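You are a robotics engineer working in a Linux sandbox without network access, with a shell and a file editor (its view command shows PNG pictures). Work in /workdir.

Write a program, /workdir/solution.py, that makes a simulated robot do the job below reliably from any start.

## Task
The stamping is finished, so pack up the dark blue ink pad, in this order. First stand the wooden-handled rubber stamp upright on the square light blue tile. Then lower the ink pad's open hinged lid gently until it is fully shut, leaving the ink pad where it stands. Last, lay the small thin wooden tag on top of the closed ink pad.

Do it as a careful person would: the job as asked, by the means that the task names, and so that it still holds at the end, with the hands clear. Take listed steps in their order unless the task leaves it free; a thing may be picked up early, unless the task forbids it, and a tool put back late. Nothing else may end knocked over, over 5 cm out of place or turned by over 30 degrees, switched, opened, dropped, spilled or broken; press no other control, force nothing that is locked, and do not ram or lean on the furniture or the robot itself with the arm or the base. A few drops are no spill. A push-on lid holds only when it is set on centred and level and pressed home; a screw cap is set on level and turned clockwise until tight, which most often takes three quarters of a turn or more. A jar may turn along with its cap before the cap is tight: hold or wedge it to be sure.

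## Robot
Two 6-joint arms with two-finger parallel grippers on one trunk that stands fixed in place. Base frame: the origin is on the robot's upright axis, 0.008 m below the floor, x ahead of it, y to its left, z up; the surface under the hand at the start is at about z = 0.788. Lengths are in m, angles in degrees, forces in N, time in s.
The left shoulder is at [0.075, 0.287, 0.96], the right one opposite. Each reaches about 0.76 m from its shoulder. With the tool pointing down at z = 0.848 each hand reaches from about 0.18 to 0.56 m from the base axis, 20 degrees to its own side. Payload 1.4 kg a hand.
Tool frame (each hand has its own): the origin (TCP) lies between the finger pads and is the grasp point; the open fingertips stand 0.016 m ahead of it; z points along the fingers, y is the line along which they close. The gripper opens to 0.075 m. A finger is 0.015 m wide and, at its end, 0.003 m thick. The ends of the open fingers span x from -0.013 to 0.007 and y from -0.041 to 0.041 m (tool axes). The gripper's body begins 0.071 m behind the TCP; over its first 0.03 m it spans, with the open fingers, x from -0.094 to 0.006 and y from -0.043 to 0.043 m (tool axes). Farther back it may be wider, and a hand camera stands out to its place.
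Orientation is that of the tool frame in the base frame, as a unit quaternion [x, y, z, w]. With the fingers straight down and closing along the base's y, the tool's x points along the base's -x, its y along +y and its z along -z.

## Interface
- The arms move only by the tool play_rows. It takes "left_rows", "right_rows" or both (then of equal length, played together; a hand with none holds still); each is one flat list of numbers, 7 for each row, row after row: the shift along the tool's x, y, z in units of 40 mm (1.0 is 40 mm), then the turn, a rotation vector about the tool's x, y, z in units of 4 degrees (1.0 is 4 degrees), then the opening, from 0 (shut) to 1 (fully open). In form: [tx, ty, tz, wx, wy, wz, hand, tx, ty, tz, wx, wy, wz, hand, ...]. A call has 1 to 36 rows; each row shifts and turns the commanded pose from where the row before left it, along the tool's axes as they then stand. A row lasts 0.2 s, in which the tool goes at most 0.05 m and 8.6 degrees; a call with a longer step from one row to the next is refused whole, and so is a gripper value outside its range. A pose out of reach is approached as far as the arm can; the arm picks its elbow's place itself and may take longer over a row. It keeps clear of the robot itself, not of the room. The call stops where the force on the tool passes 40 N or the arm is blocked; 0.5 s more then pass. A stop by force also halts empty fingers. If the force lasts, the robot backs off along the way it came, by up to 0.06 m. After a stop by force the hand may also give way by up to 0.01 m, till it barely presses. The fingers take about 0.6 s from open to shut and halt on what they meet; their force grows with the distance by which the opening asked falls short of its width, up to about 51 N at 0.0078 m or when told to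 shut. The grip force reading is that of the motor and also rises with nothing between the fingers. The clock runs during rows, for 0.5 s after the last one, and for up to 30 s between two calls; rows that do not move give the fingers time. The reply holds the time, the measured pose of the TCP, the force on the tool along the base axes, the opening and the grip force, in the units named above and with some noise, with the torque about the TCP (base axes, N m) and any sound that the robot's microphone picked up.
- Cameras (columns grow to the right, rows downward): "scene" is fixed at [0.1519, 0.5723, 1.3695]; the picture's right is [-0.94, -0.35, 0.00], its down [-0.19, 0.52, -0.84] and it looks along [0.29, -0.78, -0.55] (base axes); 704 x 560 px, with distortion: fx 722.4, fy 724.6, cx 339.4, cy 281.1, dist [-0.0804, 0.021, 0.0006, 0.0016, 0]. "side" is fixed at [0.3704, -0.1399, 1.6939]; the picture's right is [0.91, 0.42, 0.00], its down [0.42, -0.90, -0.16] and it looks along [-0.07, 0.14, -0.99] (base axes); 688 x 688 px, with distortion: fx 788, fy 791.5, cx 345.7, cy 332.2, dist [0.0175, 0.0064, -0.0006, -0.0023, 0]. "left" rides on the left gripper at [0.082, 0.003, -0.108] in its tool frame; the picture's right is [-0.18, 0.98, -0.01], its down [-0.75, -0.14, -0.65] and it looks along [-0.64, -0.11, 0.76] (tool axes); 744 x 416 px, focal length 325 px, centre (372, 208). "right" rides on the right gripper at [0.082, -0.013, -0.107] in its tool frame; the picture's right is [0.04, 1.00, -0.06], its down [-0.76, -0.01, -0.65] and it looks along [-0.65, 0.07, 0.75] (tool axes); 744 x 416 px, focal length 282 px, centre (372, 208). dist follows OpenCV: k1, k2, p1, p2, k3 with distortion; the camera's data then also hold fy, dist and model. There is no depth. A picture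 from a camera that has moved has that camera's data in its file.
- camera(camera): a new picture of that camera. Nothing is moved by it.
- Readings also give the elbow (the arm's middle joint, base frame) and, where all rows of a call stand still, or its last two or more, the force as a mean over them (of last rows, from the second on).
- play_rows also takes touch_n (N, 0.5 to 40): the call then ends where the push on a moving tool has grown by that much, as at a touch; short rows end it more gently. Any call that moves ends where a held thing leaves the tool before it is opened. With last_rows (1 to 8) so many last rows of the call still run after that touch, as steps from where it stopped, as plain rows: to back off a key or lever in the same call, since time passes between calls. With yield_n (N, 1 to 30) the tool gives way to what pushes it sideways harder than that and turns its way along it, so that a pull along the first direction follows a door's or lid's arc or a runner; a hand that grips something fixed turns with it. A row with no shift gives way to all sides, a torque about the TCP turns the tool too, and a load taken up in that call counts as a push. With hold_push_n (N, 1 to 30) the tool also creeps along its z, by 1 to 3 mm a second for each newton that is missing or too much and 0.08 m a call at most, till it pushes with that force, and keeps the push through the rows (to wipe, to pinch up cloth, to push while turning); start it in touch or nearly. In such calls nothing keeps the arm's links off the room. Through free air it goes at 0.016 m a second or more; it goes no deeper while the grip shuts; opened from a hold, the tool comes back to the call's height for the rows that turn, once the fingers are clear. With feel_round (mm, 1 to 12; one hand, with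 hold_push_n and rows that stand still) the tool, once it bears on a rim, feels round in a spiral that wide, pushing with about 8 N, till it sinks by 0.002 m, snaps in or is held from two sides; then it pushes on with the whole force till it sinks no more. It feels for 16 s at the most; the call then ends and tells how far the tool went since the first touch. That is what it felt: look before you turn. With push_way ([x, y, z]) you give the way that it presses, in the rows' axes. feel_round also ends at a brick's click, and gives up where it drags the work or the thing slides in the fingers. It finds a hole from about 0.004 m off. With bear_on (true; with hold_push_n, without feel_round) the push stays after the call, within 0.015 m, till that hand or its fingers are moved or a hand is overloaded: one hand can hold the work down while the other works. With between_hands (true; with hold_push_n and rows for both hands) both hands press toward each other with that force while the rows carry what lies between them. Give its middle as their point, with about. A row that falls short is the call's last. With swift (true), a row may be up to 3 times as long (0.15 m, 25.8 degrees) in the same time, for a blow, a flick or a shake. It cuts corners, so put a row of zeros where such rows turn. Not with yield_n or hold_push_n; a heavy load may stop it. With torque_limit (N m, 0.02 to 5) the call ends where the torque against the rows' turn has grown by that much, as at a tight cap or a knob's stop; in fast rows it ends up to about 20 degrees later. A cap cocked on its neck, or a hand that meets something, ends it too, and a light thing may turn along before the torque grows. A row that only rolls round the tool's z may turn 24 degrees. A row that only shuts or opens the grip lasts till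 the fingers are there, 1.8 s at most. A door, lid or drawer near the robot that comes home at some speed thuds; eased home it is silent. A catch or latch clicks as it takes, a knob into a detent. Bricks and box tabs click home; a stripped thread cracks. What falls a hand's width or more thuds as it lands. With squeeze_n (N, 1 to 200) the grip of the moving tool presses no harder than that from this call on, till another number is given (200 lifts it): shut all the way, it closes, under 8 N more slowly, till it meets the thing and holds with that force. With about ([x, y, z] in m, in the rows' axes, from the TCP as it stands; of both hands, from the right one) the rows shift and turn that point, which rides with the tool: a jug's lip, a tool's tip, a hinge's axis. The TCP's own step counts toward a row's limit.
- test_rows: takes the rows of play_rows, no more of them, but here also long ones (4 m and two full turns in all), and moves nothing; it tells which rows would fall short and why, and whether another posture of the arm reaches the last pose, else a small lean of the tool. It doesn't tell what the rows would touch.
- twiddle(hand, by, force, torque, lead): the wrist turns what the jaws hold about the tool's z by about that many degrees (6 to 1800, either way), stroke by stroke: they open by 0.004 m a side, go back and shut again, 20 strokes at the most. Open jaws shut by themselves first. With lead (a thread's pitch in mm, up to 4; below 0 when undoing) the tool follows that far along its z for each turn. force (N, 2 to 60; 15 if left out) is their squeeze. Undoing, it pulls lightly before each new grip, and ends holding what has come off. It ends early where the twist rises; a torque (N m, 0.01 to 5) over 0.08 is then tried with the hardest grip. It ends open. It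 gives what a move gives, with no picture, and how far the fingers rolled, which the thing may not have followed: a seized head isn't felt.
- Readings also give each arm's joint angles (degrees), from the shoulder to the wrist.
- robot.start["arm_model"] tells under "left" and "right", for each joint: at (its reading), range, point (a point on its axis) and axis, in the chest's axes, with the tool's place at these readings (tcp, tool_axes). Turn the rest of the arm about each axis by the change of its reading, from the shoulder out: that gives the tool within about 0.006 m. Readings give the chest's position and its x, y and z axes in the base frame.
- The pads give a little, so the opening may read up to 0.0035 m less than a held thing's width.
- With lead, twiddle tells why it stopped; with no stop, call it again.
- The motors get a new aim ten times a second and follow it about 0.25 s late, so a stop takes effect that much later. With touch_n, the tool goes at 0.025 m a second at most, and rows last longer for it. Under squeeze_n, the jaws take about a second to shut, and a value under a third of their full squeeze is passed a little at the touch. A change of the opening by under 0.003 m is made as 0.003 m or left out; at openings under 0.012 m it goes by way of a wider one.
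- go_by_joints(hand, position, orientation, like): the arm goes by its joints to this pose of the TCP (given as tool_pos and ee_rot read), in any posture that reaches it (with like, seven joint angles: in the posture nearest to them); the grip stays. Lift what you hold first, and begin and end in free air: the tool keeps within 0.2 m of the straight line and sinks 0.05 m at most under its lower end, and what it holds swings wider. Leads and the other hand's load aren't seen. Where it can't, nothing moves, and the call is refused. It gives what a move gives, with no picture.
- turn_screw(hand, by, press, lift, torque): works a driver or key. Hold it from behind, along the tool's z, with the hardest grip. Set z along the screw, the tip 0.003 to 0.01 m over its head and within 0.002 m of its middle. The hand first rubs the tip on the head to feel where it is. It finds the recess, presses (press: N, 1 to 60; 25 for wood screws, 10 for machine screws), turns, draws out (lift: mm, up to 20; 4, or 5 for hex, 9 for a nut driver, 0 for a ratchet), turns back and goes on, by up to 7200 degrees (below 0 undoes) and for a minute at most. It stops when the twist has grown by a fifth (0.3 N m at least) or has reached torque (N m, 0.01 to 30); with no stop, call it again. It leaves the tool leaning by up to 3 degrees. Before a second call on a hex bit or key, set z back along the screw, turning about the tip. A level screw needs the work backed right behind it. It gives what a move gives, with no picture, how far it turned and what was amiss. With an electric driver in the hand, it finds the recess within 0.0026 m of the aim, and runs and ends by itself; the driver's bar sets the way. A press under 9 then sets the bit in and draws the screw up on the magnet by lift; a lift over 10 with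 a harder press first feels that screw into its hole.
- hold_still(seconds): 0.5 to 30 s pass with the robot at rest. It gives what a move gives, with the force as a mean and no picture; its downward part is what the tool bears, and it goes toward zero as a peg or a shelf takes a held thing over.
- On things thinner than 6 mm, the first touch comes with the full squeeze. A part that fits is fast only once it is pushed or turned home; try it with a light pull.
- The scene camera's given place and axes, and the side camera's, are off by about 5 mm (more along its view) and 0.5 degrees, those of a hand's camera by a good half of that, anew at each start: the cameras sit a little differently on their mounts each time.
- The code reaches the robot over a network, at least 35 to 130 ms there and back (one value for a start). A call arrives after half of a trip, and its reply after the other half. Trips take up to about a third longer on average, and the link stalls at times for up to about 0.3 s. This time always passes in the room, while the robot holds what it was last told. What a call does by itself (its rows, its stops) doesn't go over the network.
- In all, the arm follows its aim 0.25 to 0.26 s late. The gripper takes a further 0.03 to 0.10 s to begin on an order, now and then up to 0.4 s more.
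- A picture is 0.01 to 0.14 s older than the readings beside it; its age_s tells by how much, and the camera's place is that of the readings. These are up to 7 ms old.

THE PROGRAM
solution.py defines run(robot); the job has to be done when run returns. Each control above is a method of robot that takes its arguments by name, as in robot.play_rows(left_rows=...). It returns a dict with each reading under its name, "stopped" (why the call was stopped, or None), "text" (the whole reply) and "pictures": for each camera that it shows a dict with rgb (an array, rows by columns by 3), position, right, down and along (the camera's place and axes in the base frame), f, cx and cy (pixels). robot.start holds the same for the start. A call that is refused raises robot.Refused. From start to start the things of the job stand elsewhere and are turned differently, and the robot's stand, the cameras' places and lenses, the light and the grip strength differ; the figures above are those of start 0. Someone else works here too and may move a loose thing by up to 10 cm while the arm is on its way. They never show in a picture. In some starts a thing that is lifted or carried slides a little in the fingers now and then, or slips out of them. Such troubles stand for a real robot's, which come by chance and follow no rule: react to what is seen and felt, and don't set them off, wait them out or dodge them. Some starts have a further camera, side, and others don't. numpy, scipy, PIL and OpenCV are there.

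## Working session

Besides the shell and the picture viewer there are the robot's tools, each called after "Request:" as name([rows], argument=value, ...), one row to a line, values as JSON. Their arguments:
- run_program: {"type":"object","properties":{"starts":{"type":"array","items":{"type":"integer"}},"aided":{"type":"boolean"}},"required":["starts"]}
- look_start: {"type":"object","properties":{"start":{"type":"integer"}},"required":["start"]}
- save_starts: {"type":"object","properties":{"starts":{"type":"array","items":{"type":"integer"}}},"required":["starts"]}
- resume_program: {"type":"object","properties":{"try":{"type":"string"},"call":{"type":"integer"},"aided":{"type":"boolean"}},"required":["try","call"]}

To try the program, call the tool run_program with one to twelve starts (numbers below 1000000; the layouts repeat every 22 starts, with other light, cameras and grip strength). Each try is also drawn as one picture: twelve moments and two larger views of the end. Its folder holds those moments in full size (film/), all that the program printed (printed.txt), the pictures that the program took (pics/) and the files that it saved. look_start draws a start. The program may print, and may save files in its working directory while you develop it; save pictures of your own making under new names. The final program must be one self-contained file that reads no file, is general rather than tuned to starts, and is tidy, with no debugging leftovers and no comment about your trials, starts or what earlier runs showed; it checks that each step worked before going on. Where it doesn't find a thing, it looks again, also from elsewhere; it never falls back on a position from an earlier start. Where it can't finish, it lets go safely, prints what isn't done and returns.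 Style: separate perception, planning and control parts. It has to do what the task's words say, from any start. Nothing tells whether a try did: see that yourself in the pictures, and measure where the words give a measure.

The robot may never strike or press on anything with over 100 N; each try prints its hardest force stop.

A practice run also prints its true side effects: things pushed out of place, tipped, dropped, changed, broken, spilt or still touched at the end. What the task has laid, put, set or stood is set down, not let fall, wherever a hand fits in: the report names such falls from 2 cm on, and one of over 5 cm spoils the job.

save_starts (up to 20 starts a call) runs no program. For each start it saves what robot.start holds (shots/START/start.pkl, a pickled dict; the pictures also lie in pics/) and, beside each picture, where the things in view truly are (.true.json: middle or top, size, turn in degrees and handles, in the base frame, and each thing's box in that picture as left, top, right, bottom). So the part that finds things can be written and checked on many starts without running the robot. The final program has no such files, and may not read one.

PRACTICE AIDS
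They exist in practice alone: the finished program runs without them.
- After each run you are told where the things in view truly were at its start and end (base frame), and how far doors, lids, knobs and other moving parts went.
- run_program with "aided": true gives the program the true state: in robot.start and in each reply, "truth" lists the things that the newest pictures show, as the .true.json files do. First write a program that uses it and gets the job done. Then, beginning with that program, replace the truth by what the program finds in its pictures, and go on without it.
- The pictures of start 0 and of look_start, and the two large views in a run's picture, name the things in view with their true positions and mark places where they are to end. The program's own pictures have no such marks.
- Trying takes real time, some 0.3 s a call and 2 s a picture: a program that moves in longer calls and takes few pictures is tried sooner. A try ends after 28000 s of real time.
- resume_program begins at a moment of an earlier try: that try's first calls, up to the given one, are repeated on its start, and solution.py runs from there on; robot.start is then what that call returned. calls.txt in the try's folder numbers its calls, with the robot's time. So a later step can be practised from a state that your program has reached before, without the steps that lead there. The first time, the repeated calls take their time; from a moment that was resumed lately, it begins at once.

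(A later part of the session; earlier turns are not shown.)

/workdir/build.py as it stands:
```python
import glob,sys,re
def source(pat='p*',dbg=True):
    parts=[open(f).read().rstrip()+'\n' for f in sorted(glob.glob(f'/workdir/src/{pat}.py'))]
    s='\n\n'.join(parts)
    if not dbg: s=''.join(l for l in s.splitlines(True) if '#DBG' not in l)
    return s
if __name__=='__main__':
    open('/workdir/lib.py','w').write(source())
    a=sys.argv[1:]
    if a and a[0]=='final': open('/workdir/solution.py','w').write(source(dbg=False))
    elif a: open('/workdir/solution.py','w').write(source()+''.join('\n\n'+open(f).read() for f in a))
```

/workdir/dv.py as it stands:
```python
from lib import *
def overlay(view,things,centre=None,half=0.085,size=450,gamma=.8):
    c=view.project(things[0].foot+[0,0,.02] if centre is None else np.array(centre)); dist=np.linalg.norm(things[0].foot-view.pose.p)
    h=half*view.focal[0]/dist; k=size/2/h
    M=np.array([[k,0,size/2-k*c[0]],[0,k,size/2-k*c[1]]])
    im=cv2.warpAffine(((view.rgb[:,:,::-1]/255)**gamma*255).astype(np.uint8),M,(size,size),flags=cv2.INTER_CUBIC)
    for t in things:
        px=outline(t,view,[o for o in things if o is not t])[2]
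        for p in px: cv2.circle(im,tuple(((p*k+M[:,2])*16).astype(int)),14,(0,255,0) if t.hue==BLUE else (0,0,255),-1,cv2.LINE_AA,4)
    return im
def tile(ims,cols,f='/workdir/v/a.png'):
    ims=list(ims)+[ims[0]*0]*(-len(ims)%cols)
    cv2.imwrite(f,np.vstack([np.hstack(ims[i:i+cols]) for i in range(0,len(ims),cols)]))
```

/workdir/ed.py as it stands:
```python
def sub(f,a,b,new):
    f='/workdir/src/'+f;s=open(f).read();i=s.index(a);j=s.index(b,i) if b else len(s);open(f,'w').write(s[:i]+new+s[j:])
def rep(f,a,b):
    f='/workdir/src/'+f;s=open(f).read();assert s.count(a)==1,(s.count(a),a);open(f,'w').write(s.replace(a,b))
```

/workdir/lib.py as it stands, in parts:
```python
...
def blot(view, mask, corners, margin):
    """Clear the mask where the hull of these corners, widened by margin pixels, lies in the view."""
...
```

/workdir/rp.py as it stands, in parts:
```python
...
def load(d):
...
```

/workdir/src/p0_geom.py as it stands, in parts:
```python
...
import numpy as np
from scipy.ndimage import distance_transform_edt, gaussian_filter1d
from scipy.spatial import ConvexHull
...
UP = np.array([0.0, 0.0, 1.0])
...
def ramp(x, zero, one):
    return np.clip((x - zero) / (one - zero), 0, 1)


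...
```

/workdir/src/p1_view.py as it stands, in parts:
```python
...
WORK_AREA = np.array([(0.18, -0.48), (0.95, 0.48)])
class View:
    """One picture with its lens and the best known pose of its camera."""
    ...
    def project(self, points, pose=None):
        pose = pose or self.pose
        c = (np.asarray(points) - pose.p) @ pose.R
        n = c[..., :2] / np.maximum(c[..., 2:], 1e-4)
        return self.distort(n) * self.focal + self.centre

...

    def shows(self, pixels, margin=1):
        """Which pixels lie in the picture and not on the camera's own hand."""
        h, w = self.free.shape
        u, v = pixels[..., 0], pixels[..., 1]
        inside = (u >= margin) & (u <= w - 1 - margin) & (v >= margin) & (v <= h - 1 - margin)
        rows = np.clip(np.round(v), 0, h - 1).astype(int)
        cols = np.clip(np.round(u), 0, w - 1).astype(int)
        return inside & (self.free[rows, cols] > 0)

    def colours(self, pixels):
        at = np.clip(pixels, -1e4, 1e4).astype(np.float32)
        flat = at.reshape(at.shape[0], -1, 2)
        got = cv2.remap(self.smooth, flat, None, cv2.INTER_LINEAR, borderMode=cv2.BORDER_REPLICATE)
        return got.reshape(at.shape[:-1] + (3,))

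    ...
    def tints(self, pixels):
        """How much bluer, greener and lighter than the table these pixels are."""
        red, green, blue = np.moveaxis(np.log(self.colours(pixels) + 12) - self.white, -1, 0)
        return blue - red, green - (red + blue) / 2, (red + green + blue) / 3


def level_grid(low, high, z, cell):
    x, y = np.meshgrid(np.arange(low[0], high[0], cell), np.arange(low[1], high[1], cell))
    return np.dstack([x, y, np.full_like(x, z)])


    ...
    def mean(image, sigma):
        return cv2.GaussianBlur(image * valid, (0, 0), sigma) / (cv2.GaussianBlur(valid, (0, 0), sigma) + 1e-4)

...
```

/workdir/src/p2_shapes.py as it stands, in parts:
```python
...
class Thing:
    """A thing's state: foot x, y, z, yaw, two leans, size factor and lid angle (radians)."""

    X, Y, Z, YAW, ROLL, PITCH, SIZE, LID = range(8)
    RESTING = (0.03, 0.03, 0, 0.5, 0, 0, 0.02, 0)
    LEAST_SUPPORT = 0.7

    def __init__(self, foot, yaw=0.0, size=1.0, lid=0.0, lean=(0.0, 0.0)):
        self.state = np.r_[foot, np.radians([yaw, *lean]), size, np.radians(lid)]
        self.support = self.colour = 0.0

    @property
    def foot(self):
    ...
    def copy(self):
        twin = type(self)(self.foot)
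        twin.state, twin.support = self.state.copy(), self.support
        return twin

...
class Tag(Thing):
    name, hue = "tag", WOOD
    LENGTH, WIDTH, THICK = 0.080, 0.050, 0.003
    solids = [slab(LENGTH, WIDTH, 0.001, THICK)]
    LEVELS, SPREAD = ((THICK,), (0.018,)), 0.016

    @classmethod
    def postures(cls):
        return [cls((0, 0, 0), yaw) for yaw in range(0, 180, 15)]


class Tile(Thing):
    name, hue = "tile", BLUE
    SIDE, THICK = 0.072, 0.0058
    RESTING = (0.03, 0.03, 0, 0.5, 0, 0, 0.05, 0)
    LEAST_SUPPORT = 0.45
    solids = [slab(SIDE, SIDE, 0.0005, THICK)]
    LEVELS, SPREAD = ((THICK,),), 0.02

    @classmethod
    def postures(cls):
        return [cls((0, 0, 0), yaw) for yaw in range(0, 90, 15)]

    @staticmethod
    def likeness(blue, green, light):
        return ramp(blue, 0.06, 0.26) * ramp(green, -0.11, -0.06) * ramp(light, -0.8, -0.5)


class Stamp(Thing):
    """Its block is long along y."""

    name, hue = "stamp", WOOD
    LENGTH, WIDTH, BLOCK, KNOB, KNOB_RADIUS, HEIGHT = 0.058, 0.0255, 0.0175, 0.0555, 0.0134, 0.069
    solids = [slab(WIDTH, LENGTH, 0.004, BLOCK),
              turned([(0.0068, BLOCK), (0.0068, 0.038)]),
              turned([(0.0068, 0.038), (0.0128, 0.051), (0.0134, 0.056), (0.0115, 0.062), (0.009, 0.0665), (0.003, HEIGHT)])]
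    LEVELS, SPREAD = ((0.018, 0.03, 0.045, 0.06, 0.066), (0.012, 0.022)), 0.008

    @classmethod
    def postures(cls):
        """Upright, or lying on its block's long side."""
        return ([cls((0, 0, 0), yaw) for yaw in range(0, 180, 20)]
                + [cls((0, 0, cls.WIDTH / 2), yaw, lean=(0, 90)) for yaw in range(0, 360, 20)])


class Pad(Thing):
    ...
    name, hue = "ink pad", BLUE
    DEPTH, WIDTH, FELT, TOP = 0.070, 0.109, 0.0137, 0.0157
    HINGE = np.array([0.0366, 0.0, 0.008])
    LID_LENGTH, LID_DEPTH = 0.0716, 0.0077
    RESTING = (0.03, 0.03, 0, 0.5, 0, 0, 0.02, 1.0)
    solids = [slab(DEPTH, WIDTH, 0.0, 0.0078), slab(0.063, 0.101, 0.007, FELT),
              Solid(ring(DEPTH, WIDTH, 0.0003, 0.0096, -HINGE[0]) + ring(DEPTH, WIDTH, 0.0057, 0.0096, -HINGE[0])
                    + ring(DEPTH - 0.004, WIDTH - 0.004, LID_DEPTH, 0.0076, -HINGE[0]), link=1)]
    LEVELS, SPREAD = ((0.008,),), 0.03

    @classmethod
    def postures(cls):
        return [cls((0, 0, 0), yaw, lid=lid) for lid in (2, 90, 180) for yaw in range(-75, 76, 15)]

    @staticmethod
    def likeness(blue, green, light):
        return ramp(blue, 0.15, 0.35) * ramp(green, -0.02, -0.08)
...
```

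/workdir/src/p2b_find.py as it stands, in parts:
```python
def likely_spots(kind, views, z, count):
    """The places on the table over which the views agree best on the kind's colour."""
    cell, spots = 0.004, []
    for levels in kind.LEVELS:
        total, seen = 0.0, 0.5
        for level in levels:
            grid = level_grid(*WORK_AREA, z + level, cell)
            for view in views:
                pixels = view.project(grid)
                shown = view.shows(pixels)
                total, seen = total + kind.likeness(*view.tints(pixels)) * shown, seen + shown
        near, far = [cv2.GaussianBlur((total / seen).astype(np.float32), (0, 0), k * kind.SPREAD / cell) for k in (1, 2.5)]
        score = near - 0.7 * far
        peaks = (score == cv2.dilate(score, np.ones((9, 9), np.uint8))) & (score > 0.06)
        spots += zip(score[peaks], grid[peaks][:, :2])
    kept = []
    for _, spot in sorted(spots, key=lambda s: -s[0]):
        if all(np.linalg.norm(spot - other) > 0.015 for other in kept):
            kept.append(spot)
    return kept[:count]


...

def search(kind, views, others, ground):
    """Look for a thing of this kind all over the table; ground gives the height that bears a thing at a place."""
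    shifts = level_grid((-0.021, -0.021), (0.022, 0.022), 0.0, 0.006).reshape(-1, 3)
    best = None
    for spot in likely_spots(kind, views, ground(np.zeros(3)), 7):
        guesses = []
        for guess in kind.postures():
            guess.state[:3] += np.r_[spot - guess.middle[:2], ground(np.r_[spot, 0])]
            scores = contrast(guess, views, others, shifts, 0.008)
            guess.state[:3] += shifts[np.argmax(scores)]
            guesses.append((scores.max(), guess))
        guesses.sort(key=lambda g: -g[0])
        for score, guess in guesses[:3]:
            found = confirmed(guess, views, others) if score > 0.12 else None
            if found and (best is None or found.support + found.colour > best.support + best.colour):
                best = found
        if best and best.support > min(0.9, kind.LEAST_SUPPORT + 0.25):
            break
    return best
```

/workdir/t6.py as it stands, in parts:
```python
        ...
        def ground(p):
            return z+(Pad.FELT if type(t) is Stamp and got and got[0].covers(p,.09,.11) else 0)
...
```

```bash
cd /workdir && python3 - <<'E'
from ed import *
rep('p2_shapes.py',"LEVELS, SPREAD = ((THICK,), (0.018,)), 0.016","BLOBS = (((THICK,), 0.016),)")
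rep('p2_shapes.py',"LEVELS, SPREAD = ((THICK,),), 0.02","BLOBS = (((THICK,), 0.02),)")
rep('p2_shapes.py',"LEVELS, SPREAD = ((0.018, 0.03, 0.045, 0.06, 0.066), (0.012, 0.022)), 0.008","BLOBS = (((0.012, 0.024, 0.04, 0.052, 0.06), 0.008), ((0.012, 0.022), 0.012))")
rep('p2_shapes.py',"LEVELS, SPREAD = ((0.008,),), 0.03","BLOBS = (((0.008,), 0.03), ((0.008,), 0.055))")
rep('p2_shapes.py','''    """A thing's state: foot x, y, z, yaw, two leans, size factor and lid angle (radians)."""''','''    """A thing's state: foot x, y, z, yaw, two leans, size factor and lid angle (radians).

    RESTING is how freely each of these may vary; BLOBS are the heights and the radius at which its colour shows.
    """''')
rep('p2b_find.py',"for levels in kind.LEVELS:","for levels, radius in kind.BLOBS:")
rep('p2b_find.py',"kind.SPREAD","radius")
rep('p2b_find.py','''def search(kind, views, others, ground):
    """Look for a thing of this kind all over the table; ground gives the height that bears a thing at a place."""''','''def search(kind, views, others, ground, hints=()):
    """Look for a thing of this kind at the hints, then all over the table; ground gives the height that bears it at a place."""''')
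rep('p2b_find.py',"for spot in likely_spots(kind, views, ground(np.zeros(3)), 7):","for spot in [hint[:2] for hint in hints] + likely_spots(kind, views, ground(np.zeros(3)), 7):")
E
cat >> src/p2b_find.py <<'E'


def find_clutter(views, things, z):
    """Points that fill whatever else stands on the table: columns that every view shows in a colour unlike the table's."""
    cell = 0.008
    masks = []
    for view in views:
        unknown = np.ones_like(view.free)
        for corners in (c for thing in things for c in thing.corners()):
            blot(view, unknown, corners, 3)
        masks.append(unknown)
    level, filled = level_grid(*WORK_AREA, z, cell).reshape(-1, 3), [np.zeros((0, 3))]
    for height in np.arange(0.012, 0.15, 0.01):
        level[:, 2] = z + height
        strange, plain = np.zeros((2, len(level)))
        for view, unknown in zip(views, masks):
            pixels = view.project(level)
            blue, green, light = np.mean([view.tints(pixels + step) for step in ((2, 0), (-2, 0), (0, 2), (0, -2))], 0)
            odd = np.hypot(blue, 1.5 * green) - 0.15 * light > 0.2
            shown = view.shows(pixels, mask=view.free & unknown)
            strange, plain = strange + (shown & odd), plain + (shown & ~odd)
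        level = level[(strange >= 2) & (plain <= strange / 5)]
        if not len(level):
            break
        if height > 0.03:
            filled.append(level.copy())
    return np.vstack(filled)
E
python3 - <<'E'
from ed import *
rep('p1_view.py','def shows(self, pixels, margin=1):','def shows(self, pixels, margin=1, mask=None):')
rep('p1_view.py',"not on the camera's own hand","not on the robot, or else within the mask")
rep('p1_view.py','return inside & (self.free[rows, cols] > 0)','return inside & ((self.free if mask is None else mask)[rows, cols] > 0)')
E
python3 build.py; cat > t10.py <<'E'
from dv import *
import pickle,time,sys
F=pickle.load(open('fits2.pkl','rb'));ims=[]
for s,(vs,f,z) in F.items():
    for v in vs: v.smooth=cv2.GaussianBlur(v.rgb.astype(np.float32),(0,0),.7)
    t0=time.time();c=find_clutter(vs[:int(sys.argv[1])],f,z);print(s,len(c),'%.1f'%(time.time()-t0),end=' | ')
    from rp import load
    side=View('side',load(f'runs/013_start{s}')[0][1]['pictures']['side'])
    g=level_grid(*WORK_AREA,z+.03,.002);im=side.colours(side.project(g))[:,:,::-1].astype(np.uint8).copy()
    for p in c: h=p[2]-z;cv2.circle(im,tuple(((p[:2]-WORK_AREA[0])/.002).astype(int)),1,(0,255,0) if h<.05 else (255,0,0) if h<.085 else (0,0,255) if h<.125 else (255,0,255),-1)
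    ims.append(im)
tile(ims,4)
E
python3 t10.py 9
```

```text
1 3379 0.1 | 10 1661 0.1 | 13 361 0.0 | 16 2470 0.1 | 18 3151 0.1 | 19 197 0.0 | 21 1375 0.0 | 4 2888 0.1 | 5 5256 0.1 | 6 1326 0.0 | 7 239 0.0 | 8 412 0.0 | 
```

View /workdir/v/a.png

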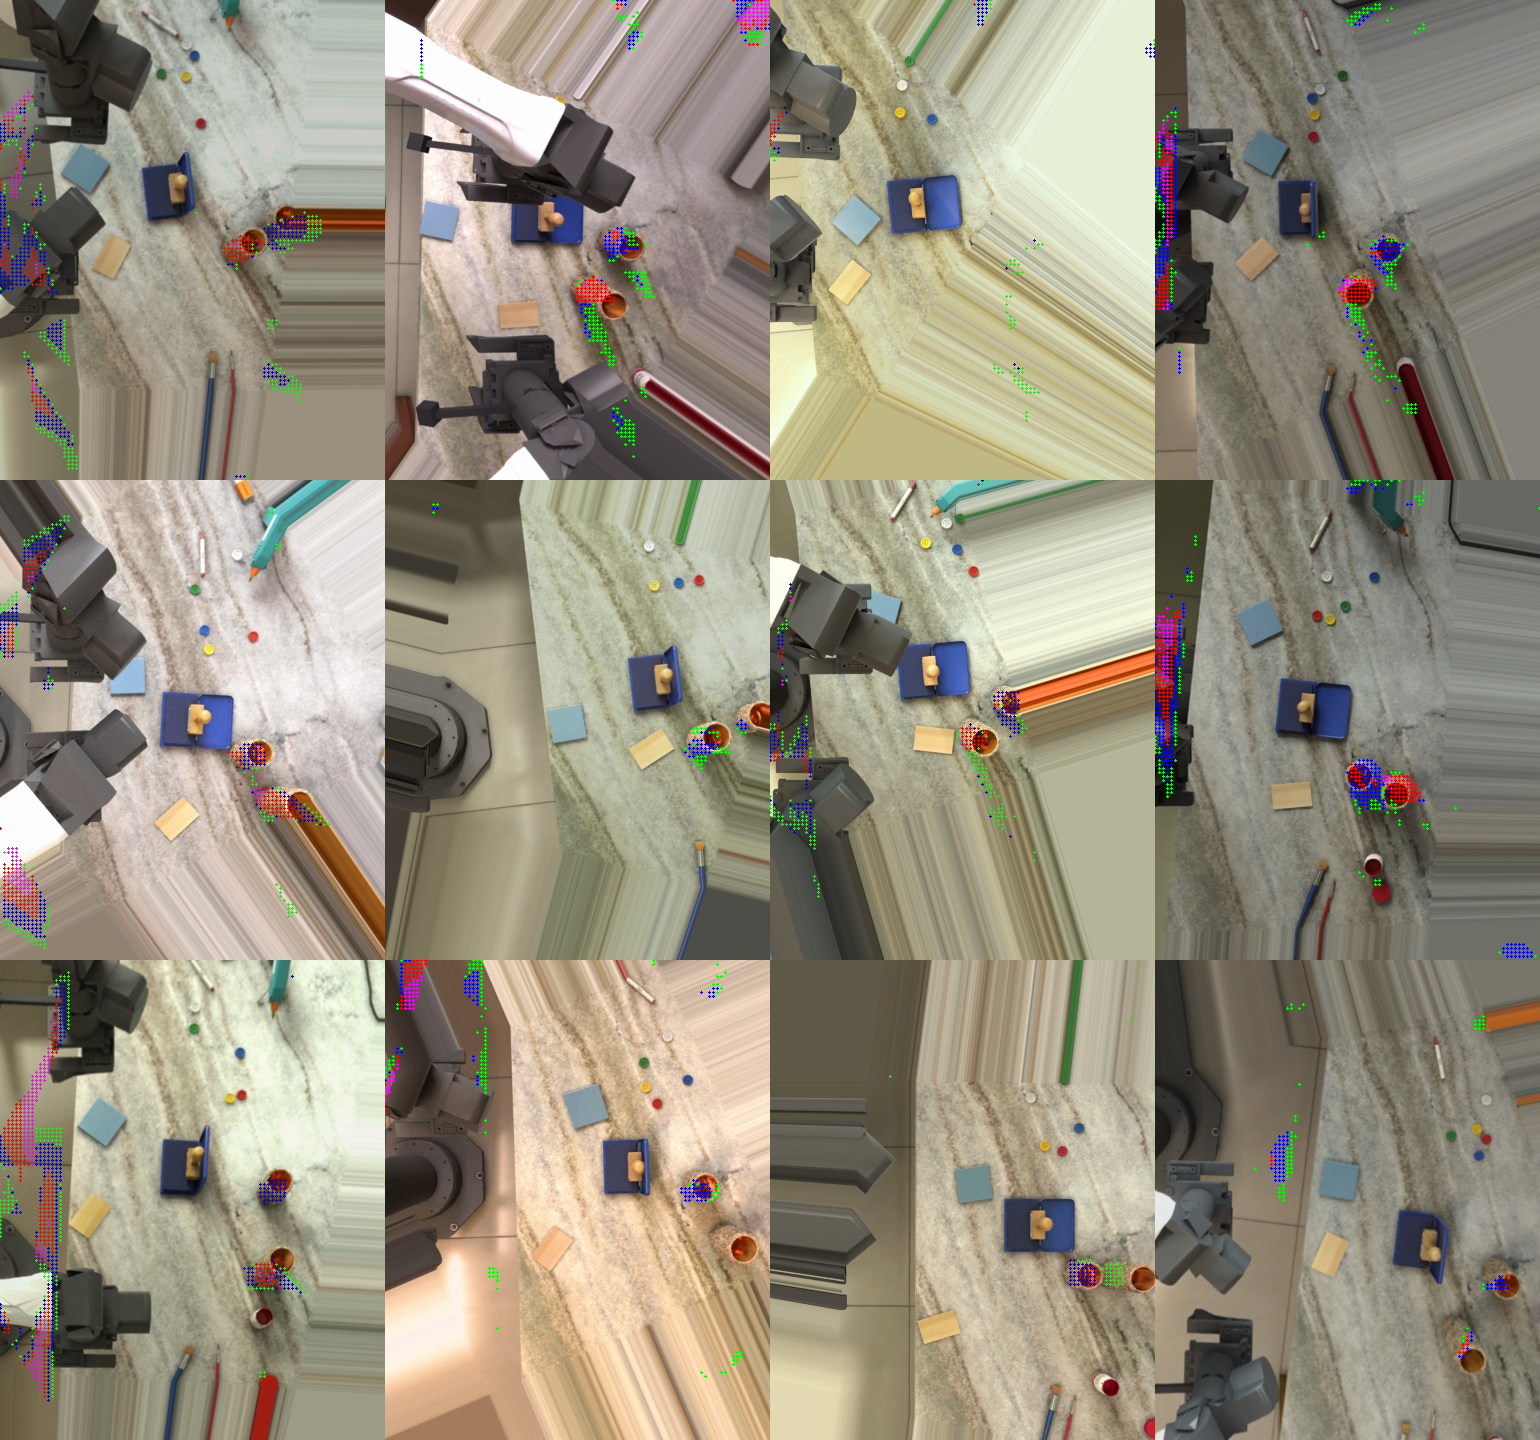

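```bash
cd /workdir && python3 - <<'E'
from ed import *
sub('p2b_find.py','def find_clutter',None,'''def find_clutter(views, things, z):
    """Points that fill whatever else stands on the table: columns that all views show in a colour unlike the table's."""
    grid = level_grid(*WORK_AREA, z, 0.007)
    heights = np.arange(0.01, 0.14, 0.01)
    total, seen = np.zeros((2, len(heights)) + grid.shape[:2], np.float32)
    for view in views:
        unknown = view.free.copy()
        for corners in (c for thing in things for c in thing.corners()):
            blot(view, unknown, corners, 3)
        for k, height in enumerate(heights):
            pixels = view.project(grid + UP * height)
            blue, green, light = view.tints(pixels)
            shown = view.shows(pixels, mask=unknown)
            total[k] += shown * ramp(np.hypot(blue, 1.5 * green) - 0.2 * light, 0.12, 0.26)
            seen[k] += shown
    odd = gaussian_filter(total, 0.8) / (gaussian_filter(seen, 0.8) + 0.3)
    gain = np.cumsum(odd - 0.68, 0)
    tops = np.where(gain.max(0) > 0.1, heights[gain.argmax(0)], 0).astype(np.float32)
    tops = cv2.dilate(cv2.medianBlur(tops, 3), np.ones((3, 3), np.uint8))
    table = np.vstack([v.matches[0][:, :2] for v in views if v.matches])
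    edges = ConvexHull(np.vstack([table, table + (0.5, 0)])).equations
    tops[(grid[..., :2] @ edges[:, :2].T + edges[:, 2]).max(-1) > -0.03] = 0
    return np.vstack([grid[tops > max(height - 0.005, 0.035)] + UP * height for height in heights])
''')
rep('p0_geom.py','distance_transform_edt, gaussian_filter1d','gaussian_filter, gaussian_filter1d')
E
python3 build.py; python3 t10.py 7
```

```text
1 3710 0.1 | 10 6960 0.1 | 13 2817 0.1 | 16 4423 0.1 | 18 6218 0.1 | 19 2378 0.1 | 21 4262 0.1 | 4 4204 0.1 | 5 4111 0.1 | 6 5127 0.1 | 7 1900 0.1 | 8 2459 0.1 | 
```

View /workdir/v/a.png

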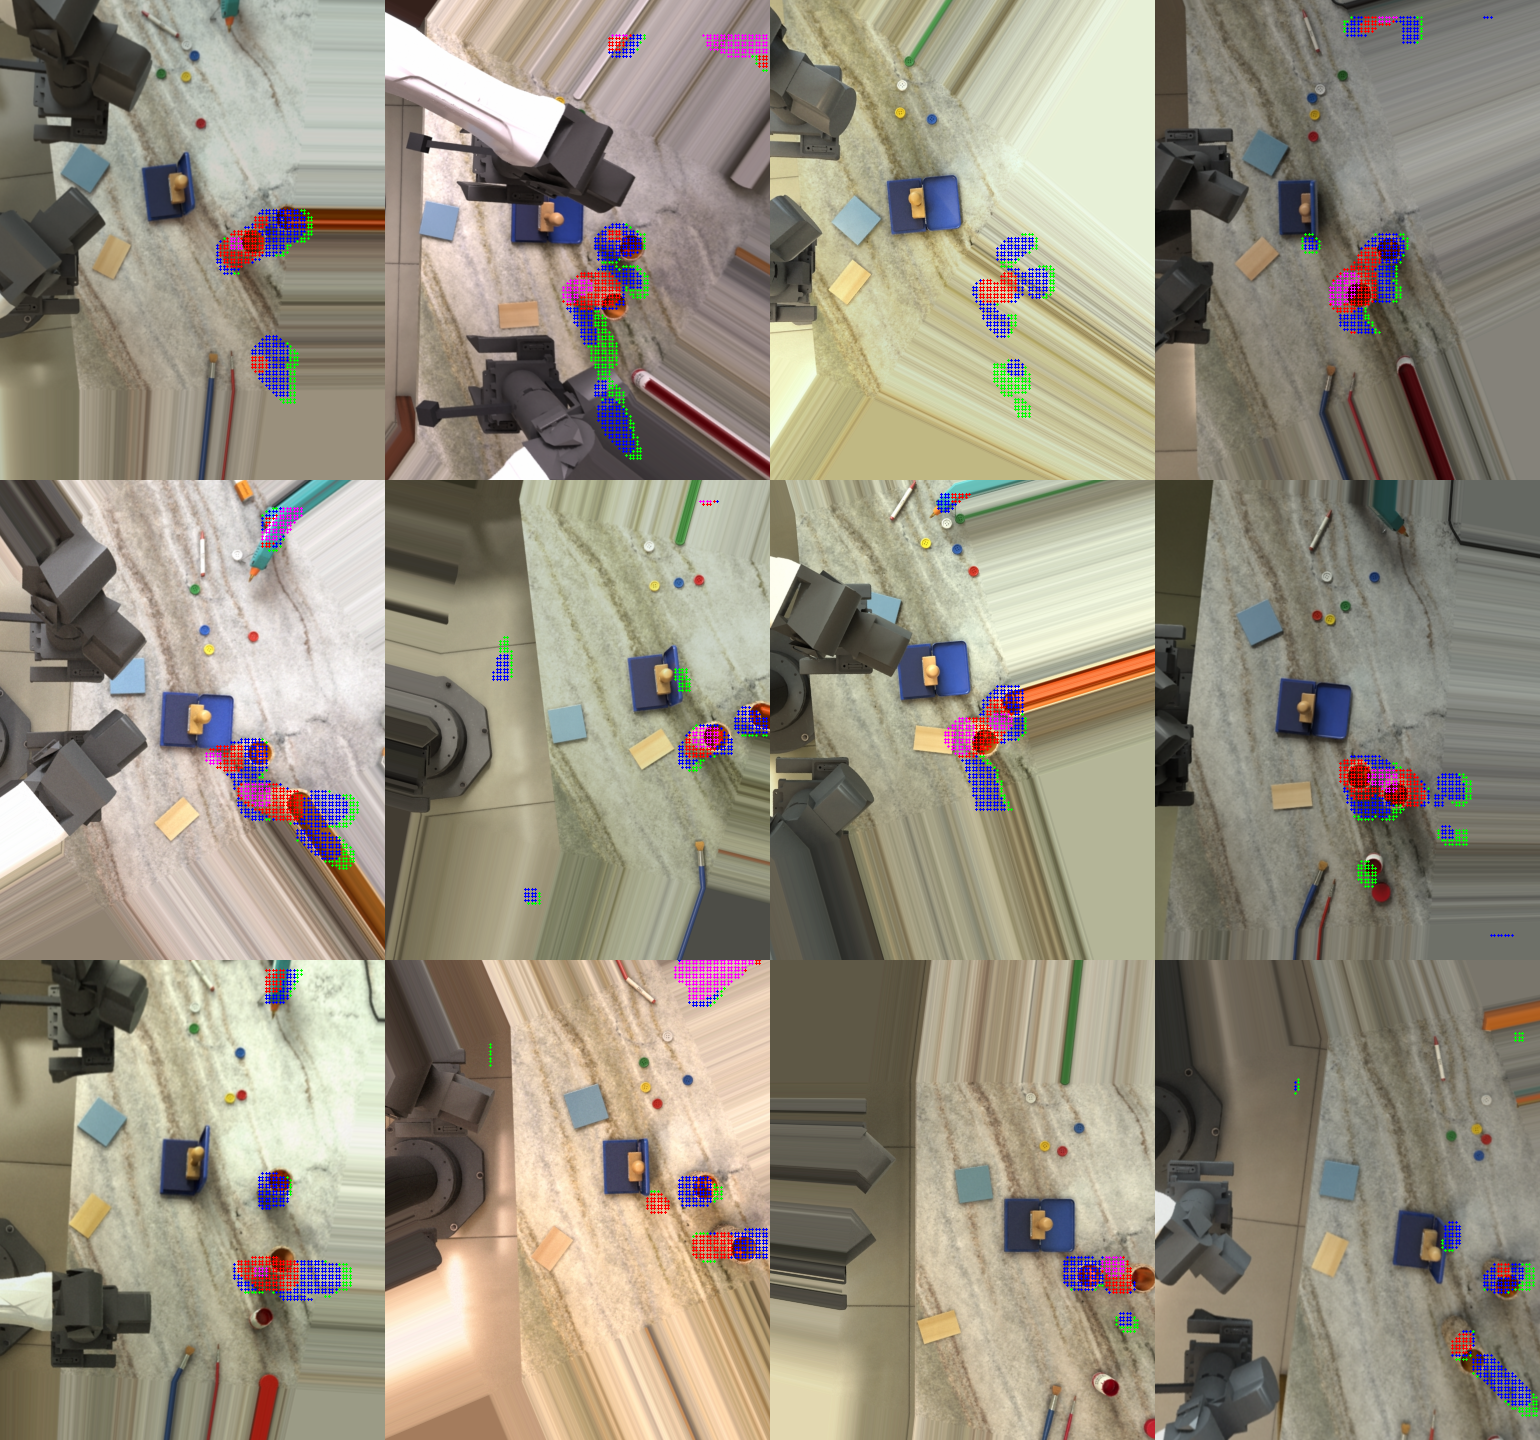

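```bash
cd /workdir && python3 - <<'E'
from ed import *
sub('p2b_find.py','    gain = np','    table = np','''    gain = np.cumsum(odd - 0.68, 0)
    tops = np.where((gain.max(0) > 0.1) & (gain[1] > -0.2), heights[gain.argmax(0)], 0).astype(np.float32)
    tops = cv2.medianBlur(tops, 5)
    _, labels, blobs, _ = cv2.connectedComponentsWithStats((tops > 0.035).astype(np.uint8))
    tops[blobs[labels, cv2.CC_STAT_AREA] < 12] = 0
''')
E
python3 build.py; sed -i 's/ims.append(im)/ims.append(im[150:400,100:])/' t10.py; python3 t10.py 9
```

```text
1 2143 0.1 | 10 3547 0.1 | 13 1175 0.1 | 16 2430 0.1 | 18 3381 0.1 | 19 888 0.1 | 21 2360 0.1 | 4 2827 0.1 | 5 2227 0.1 | 6 2288 0.1 | 7 1035 0.1 | 8 938 0.1 | 
```

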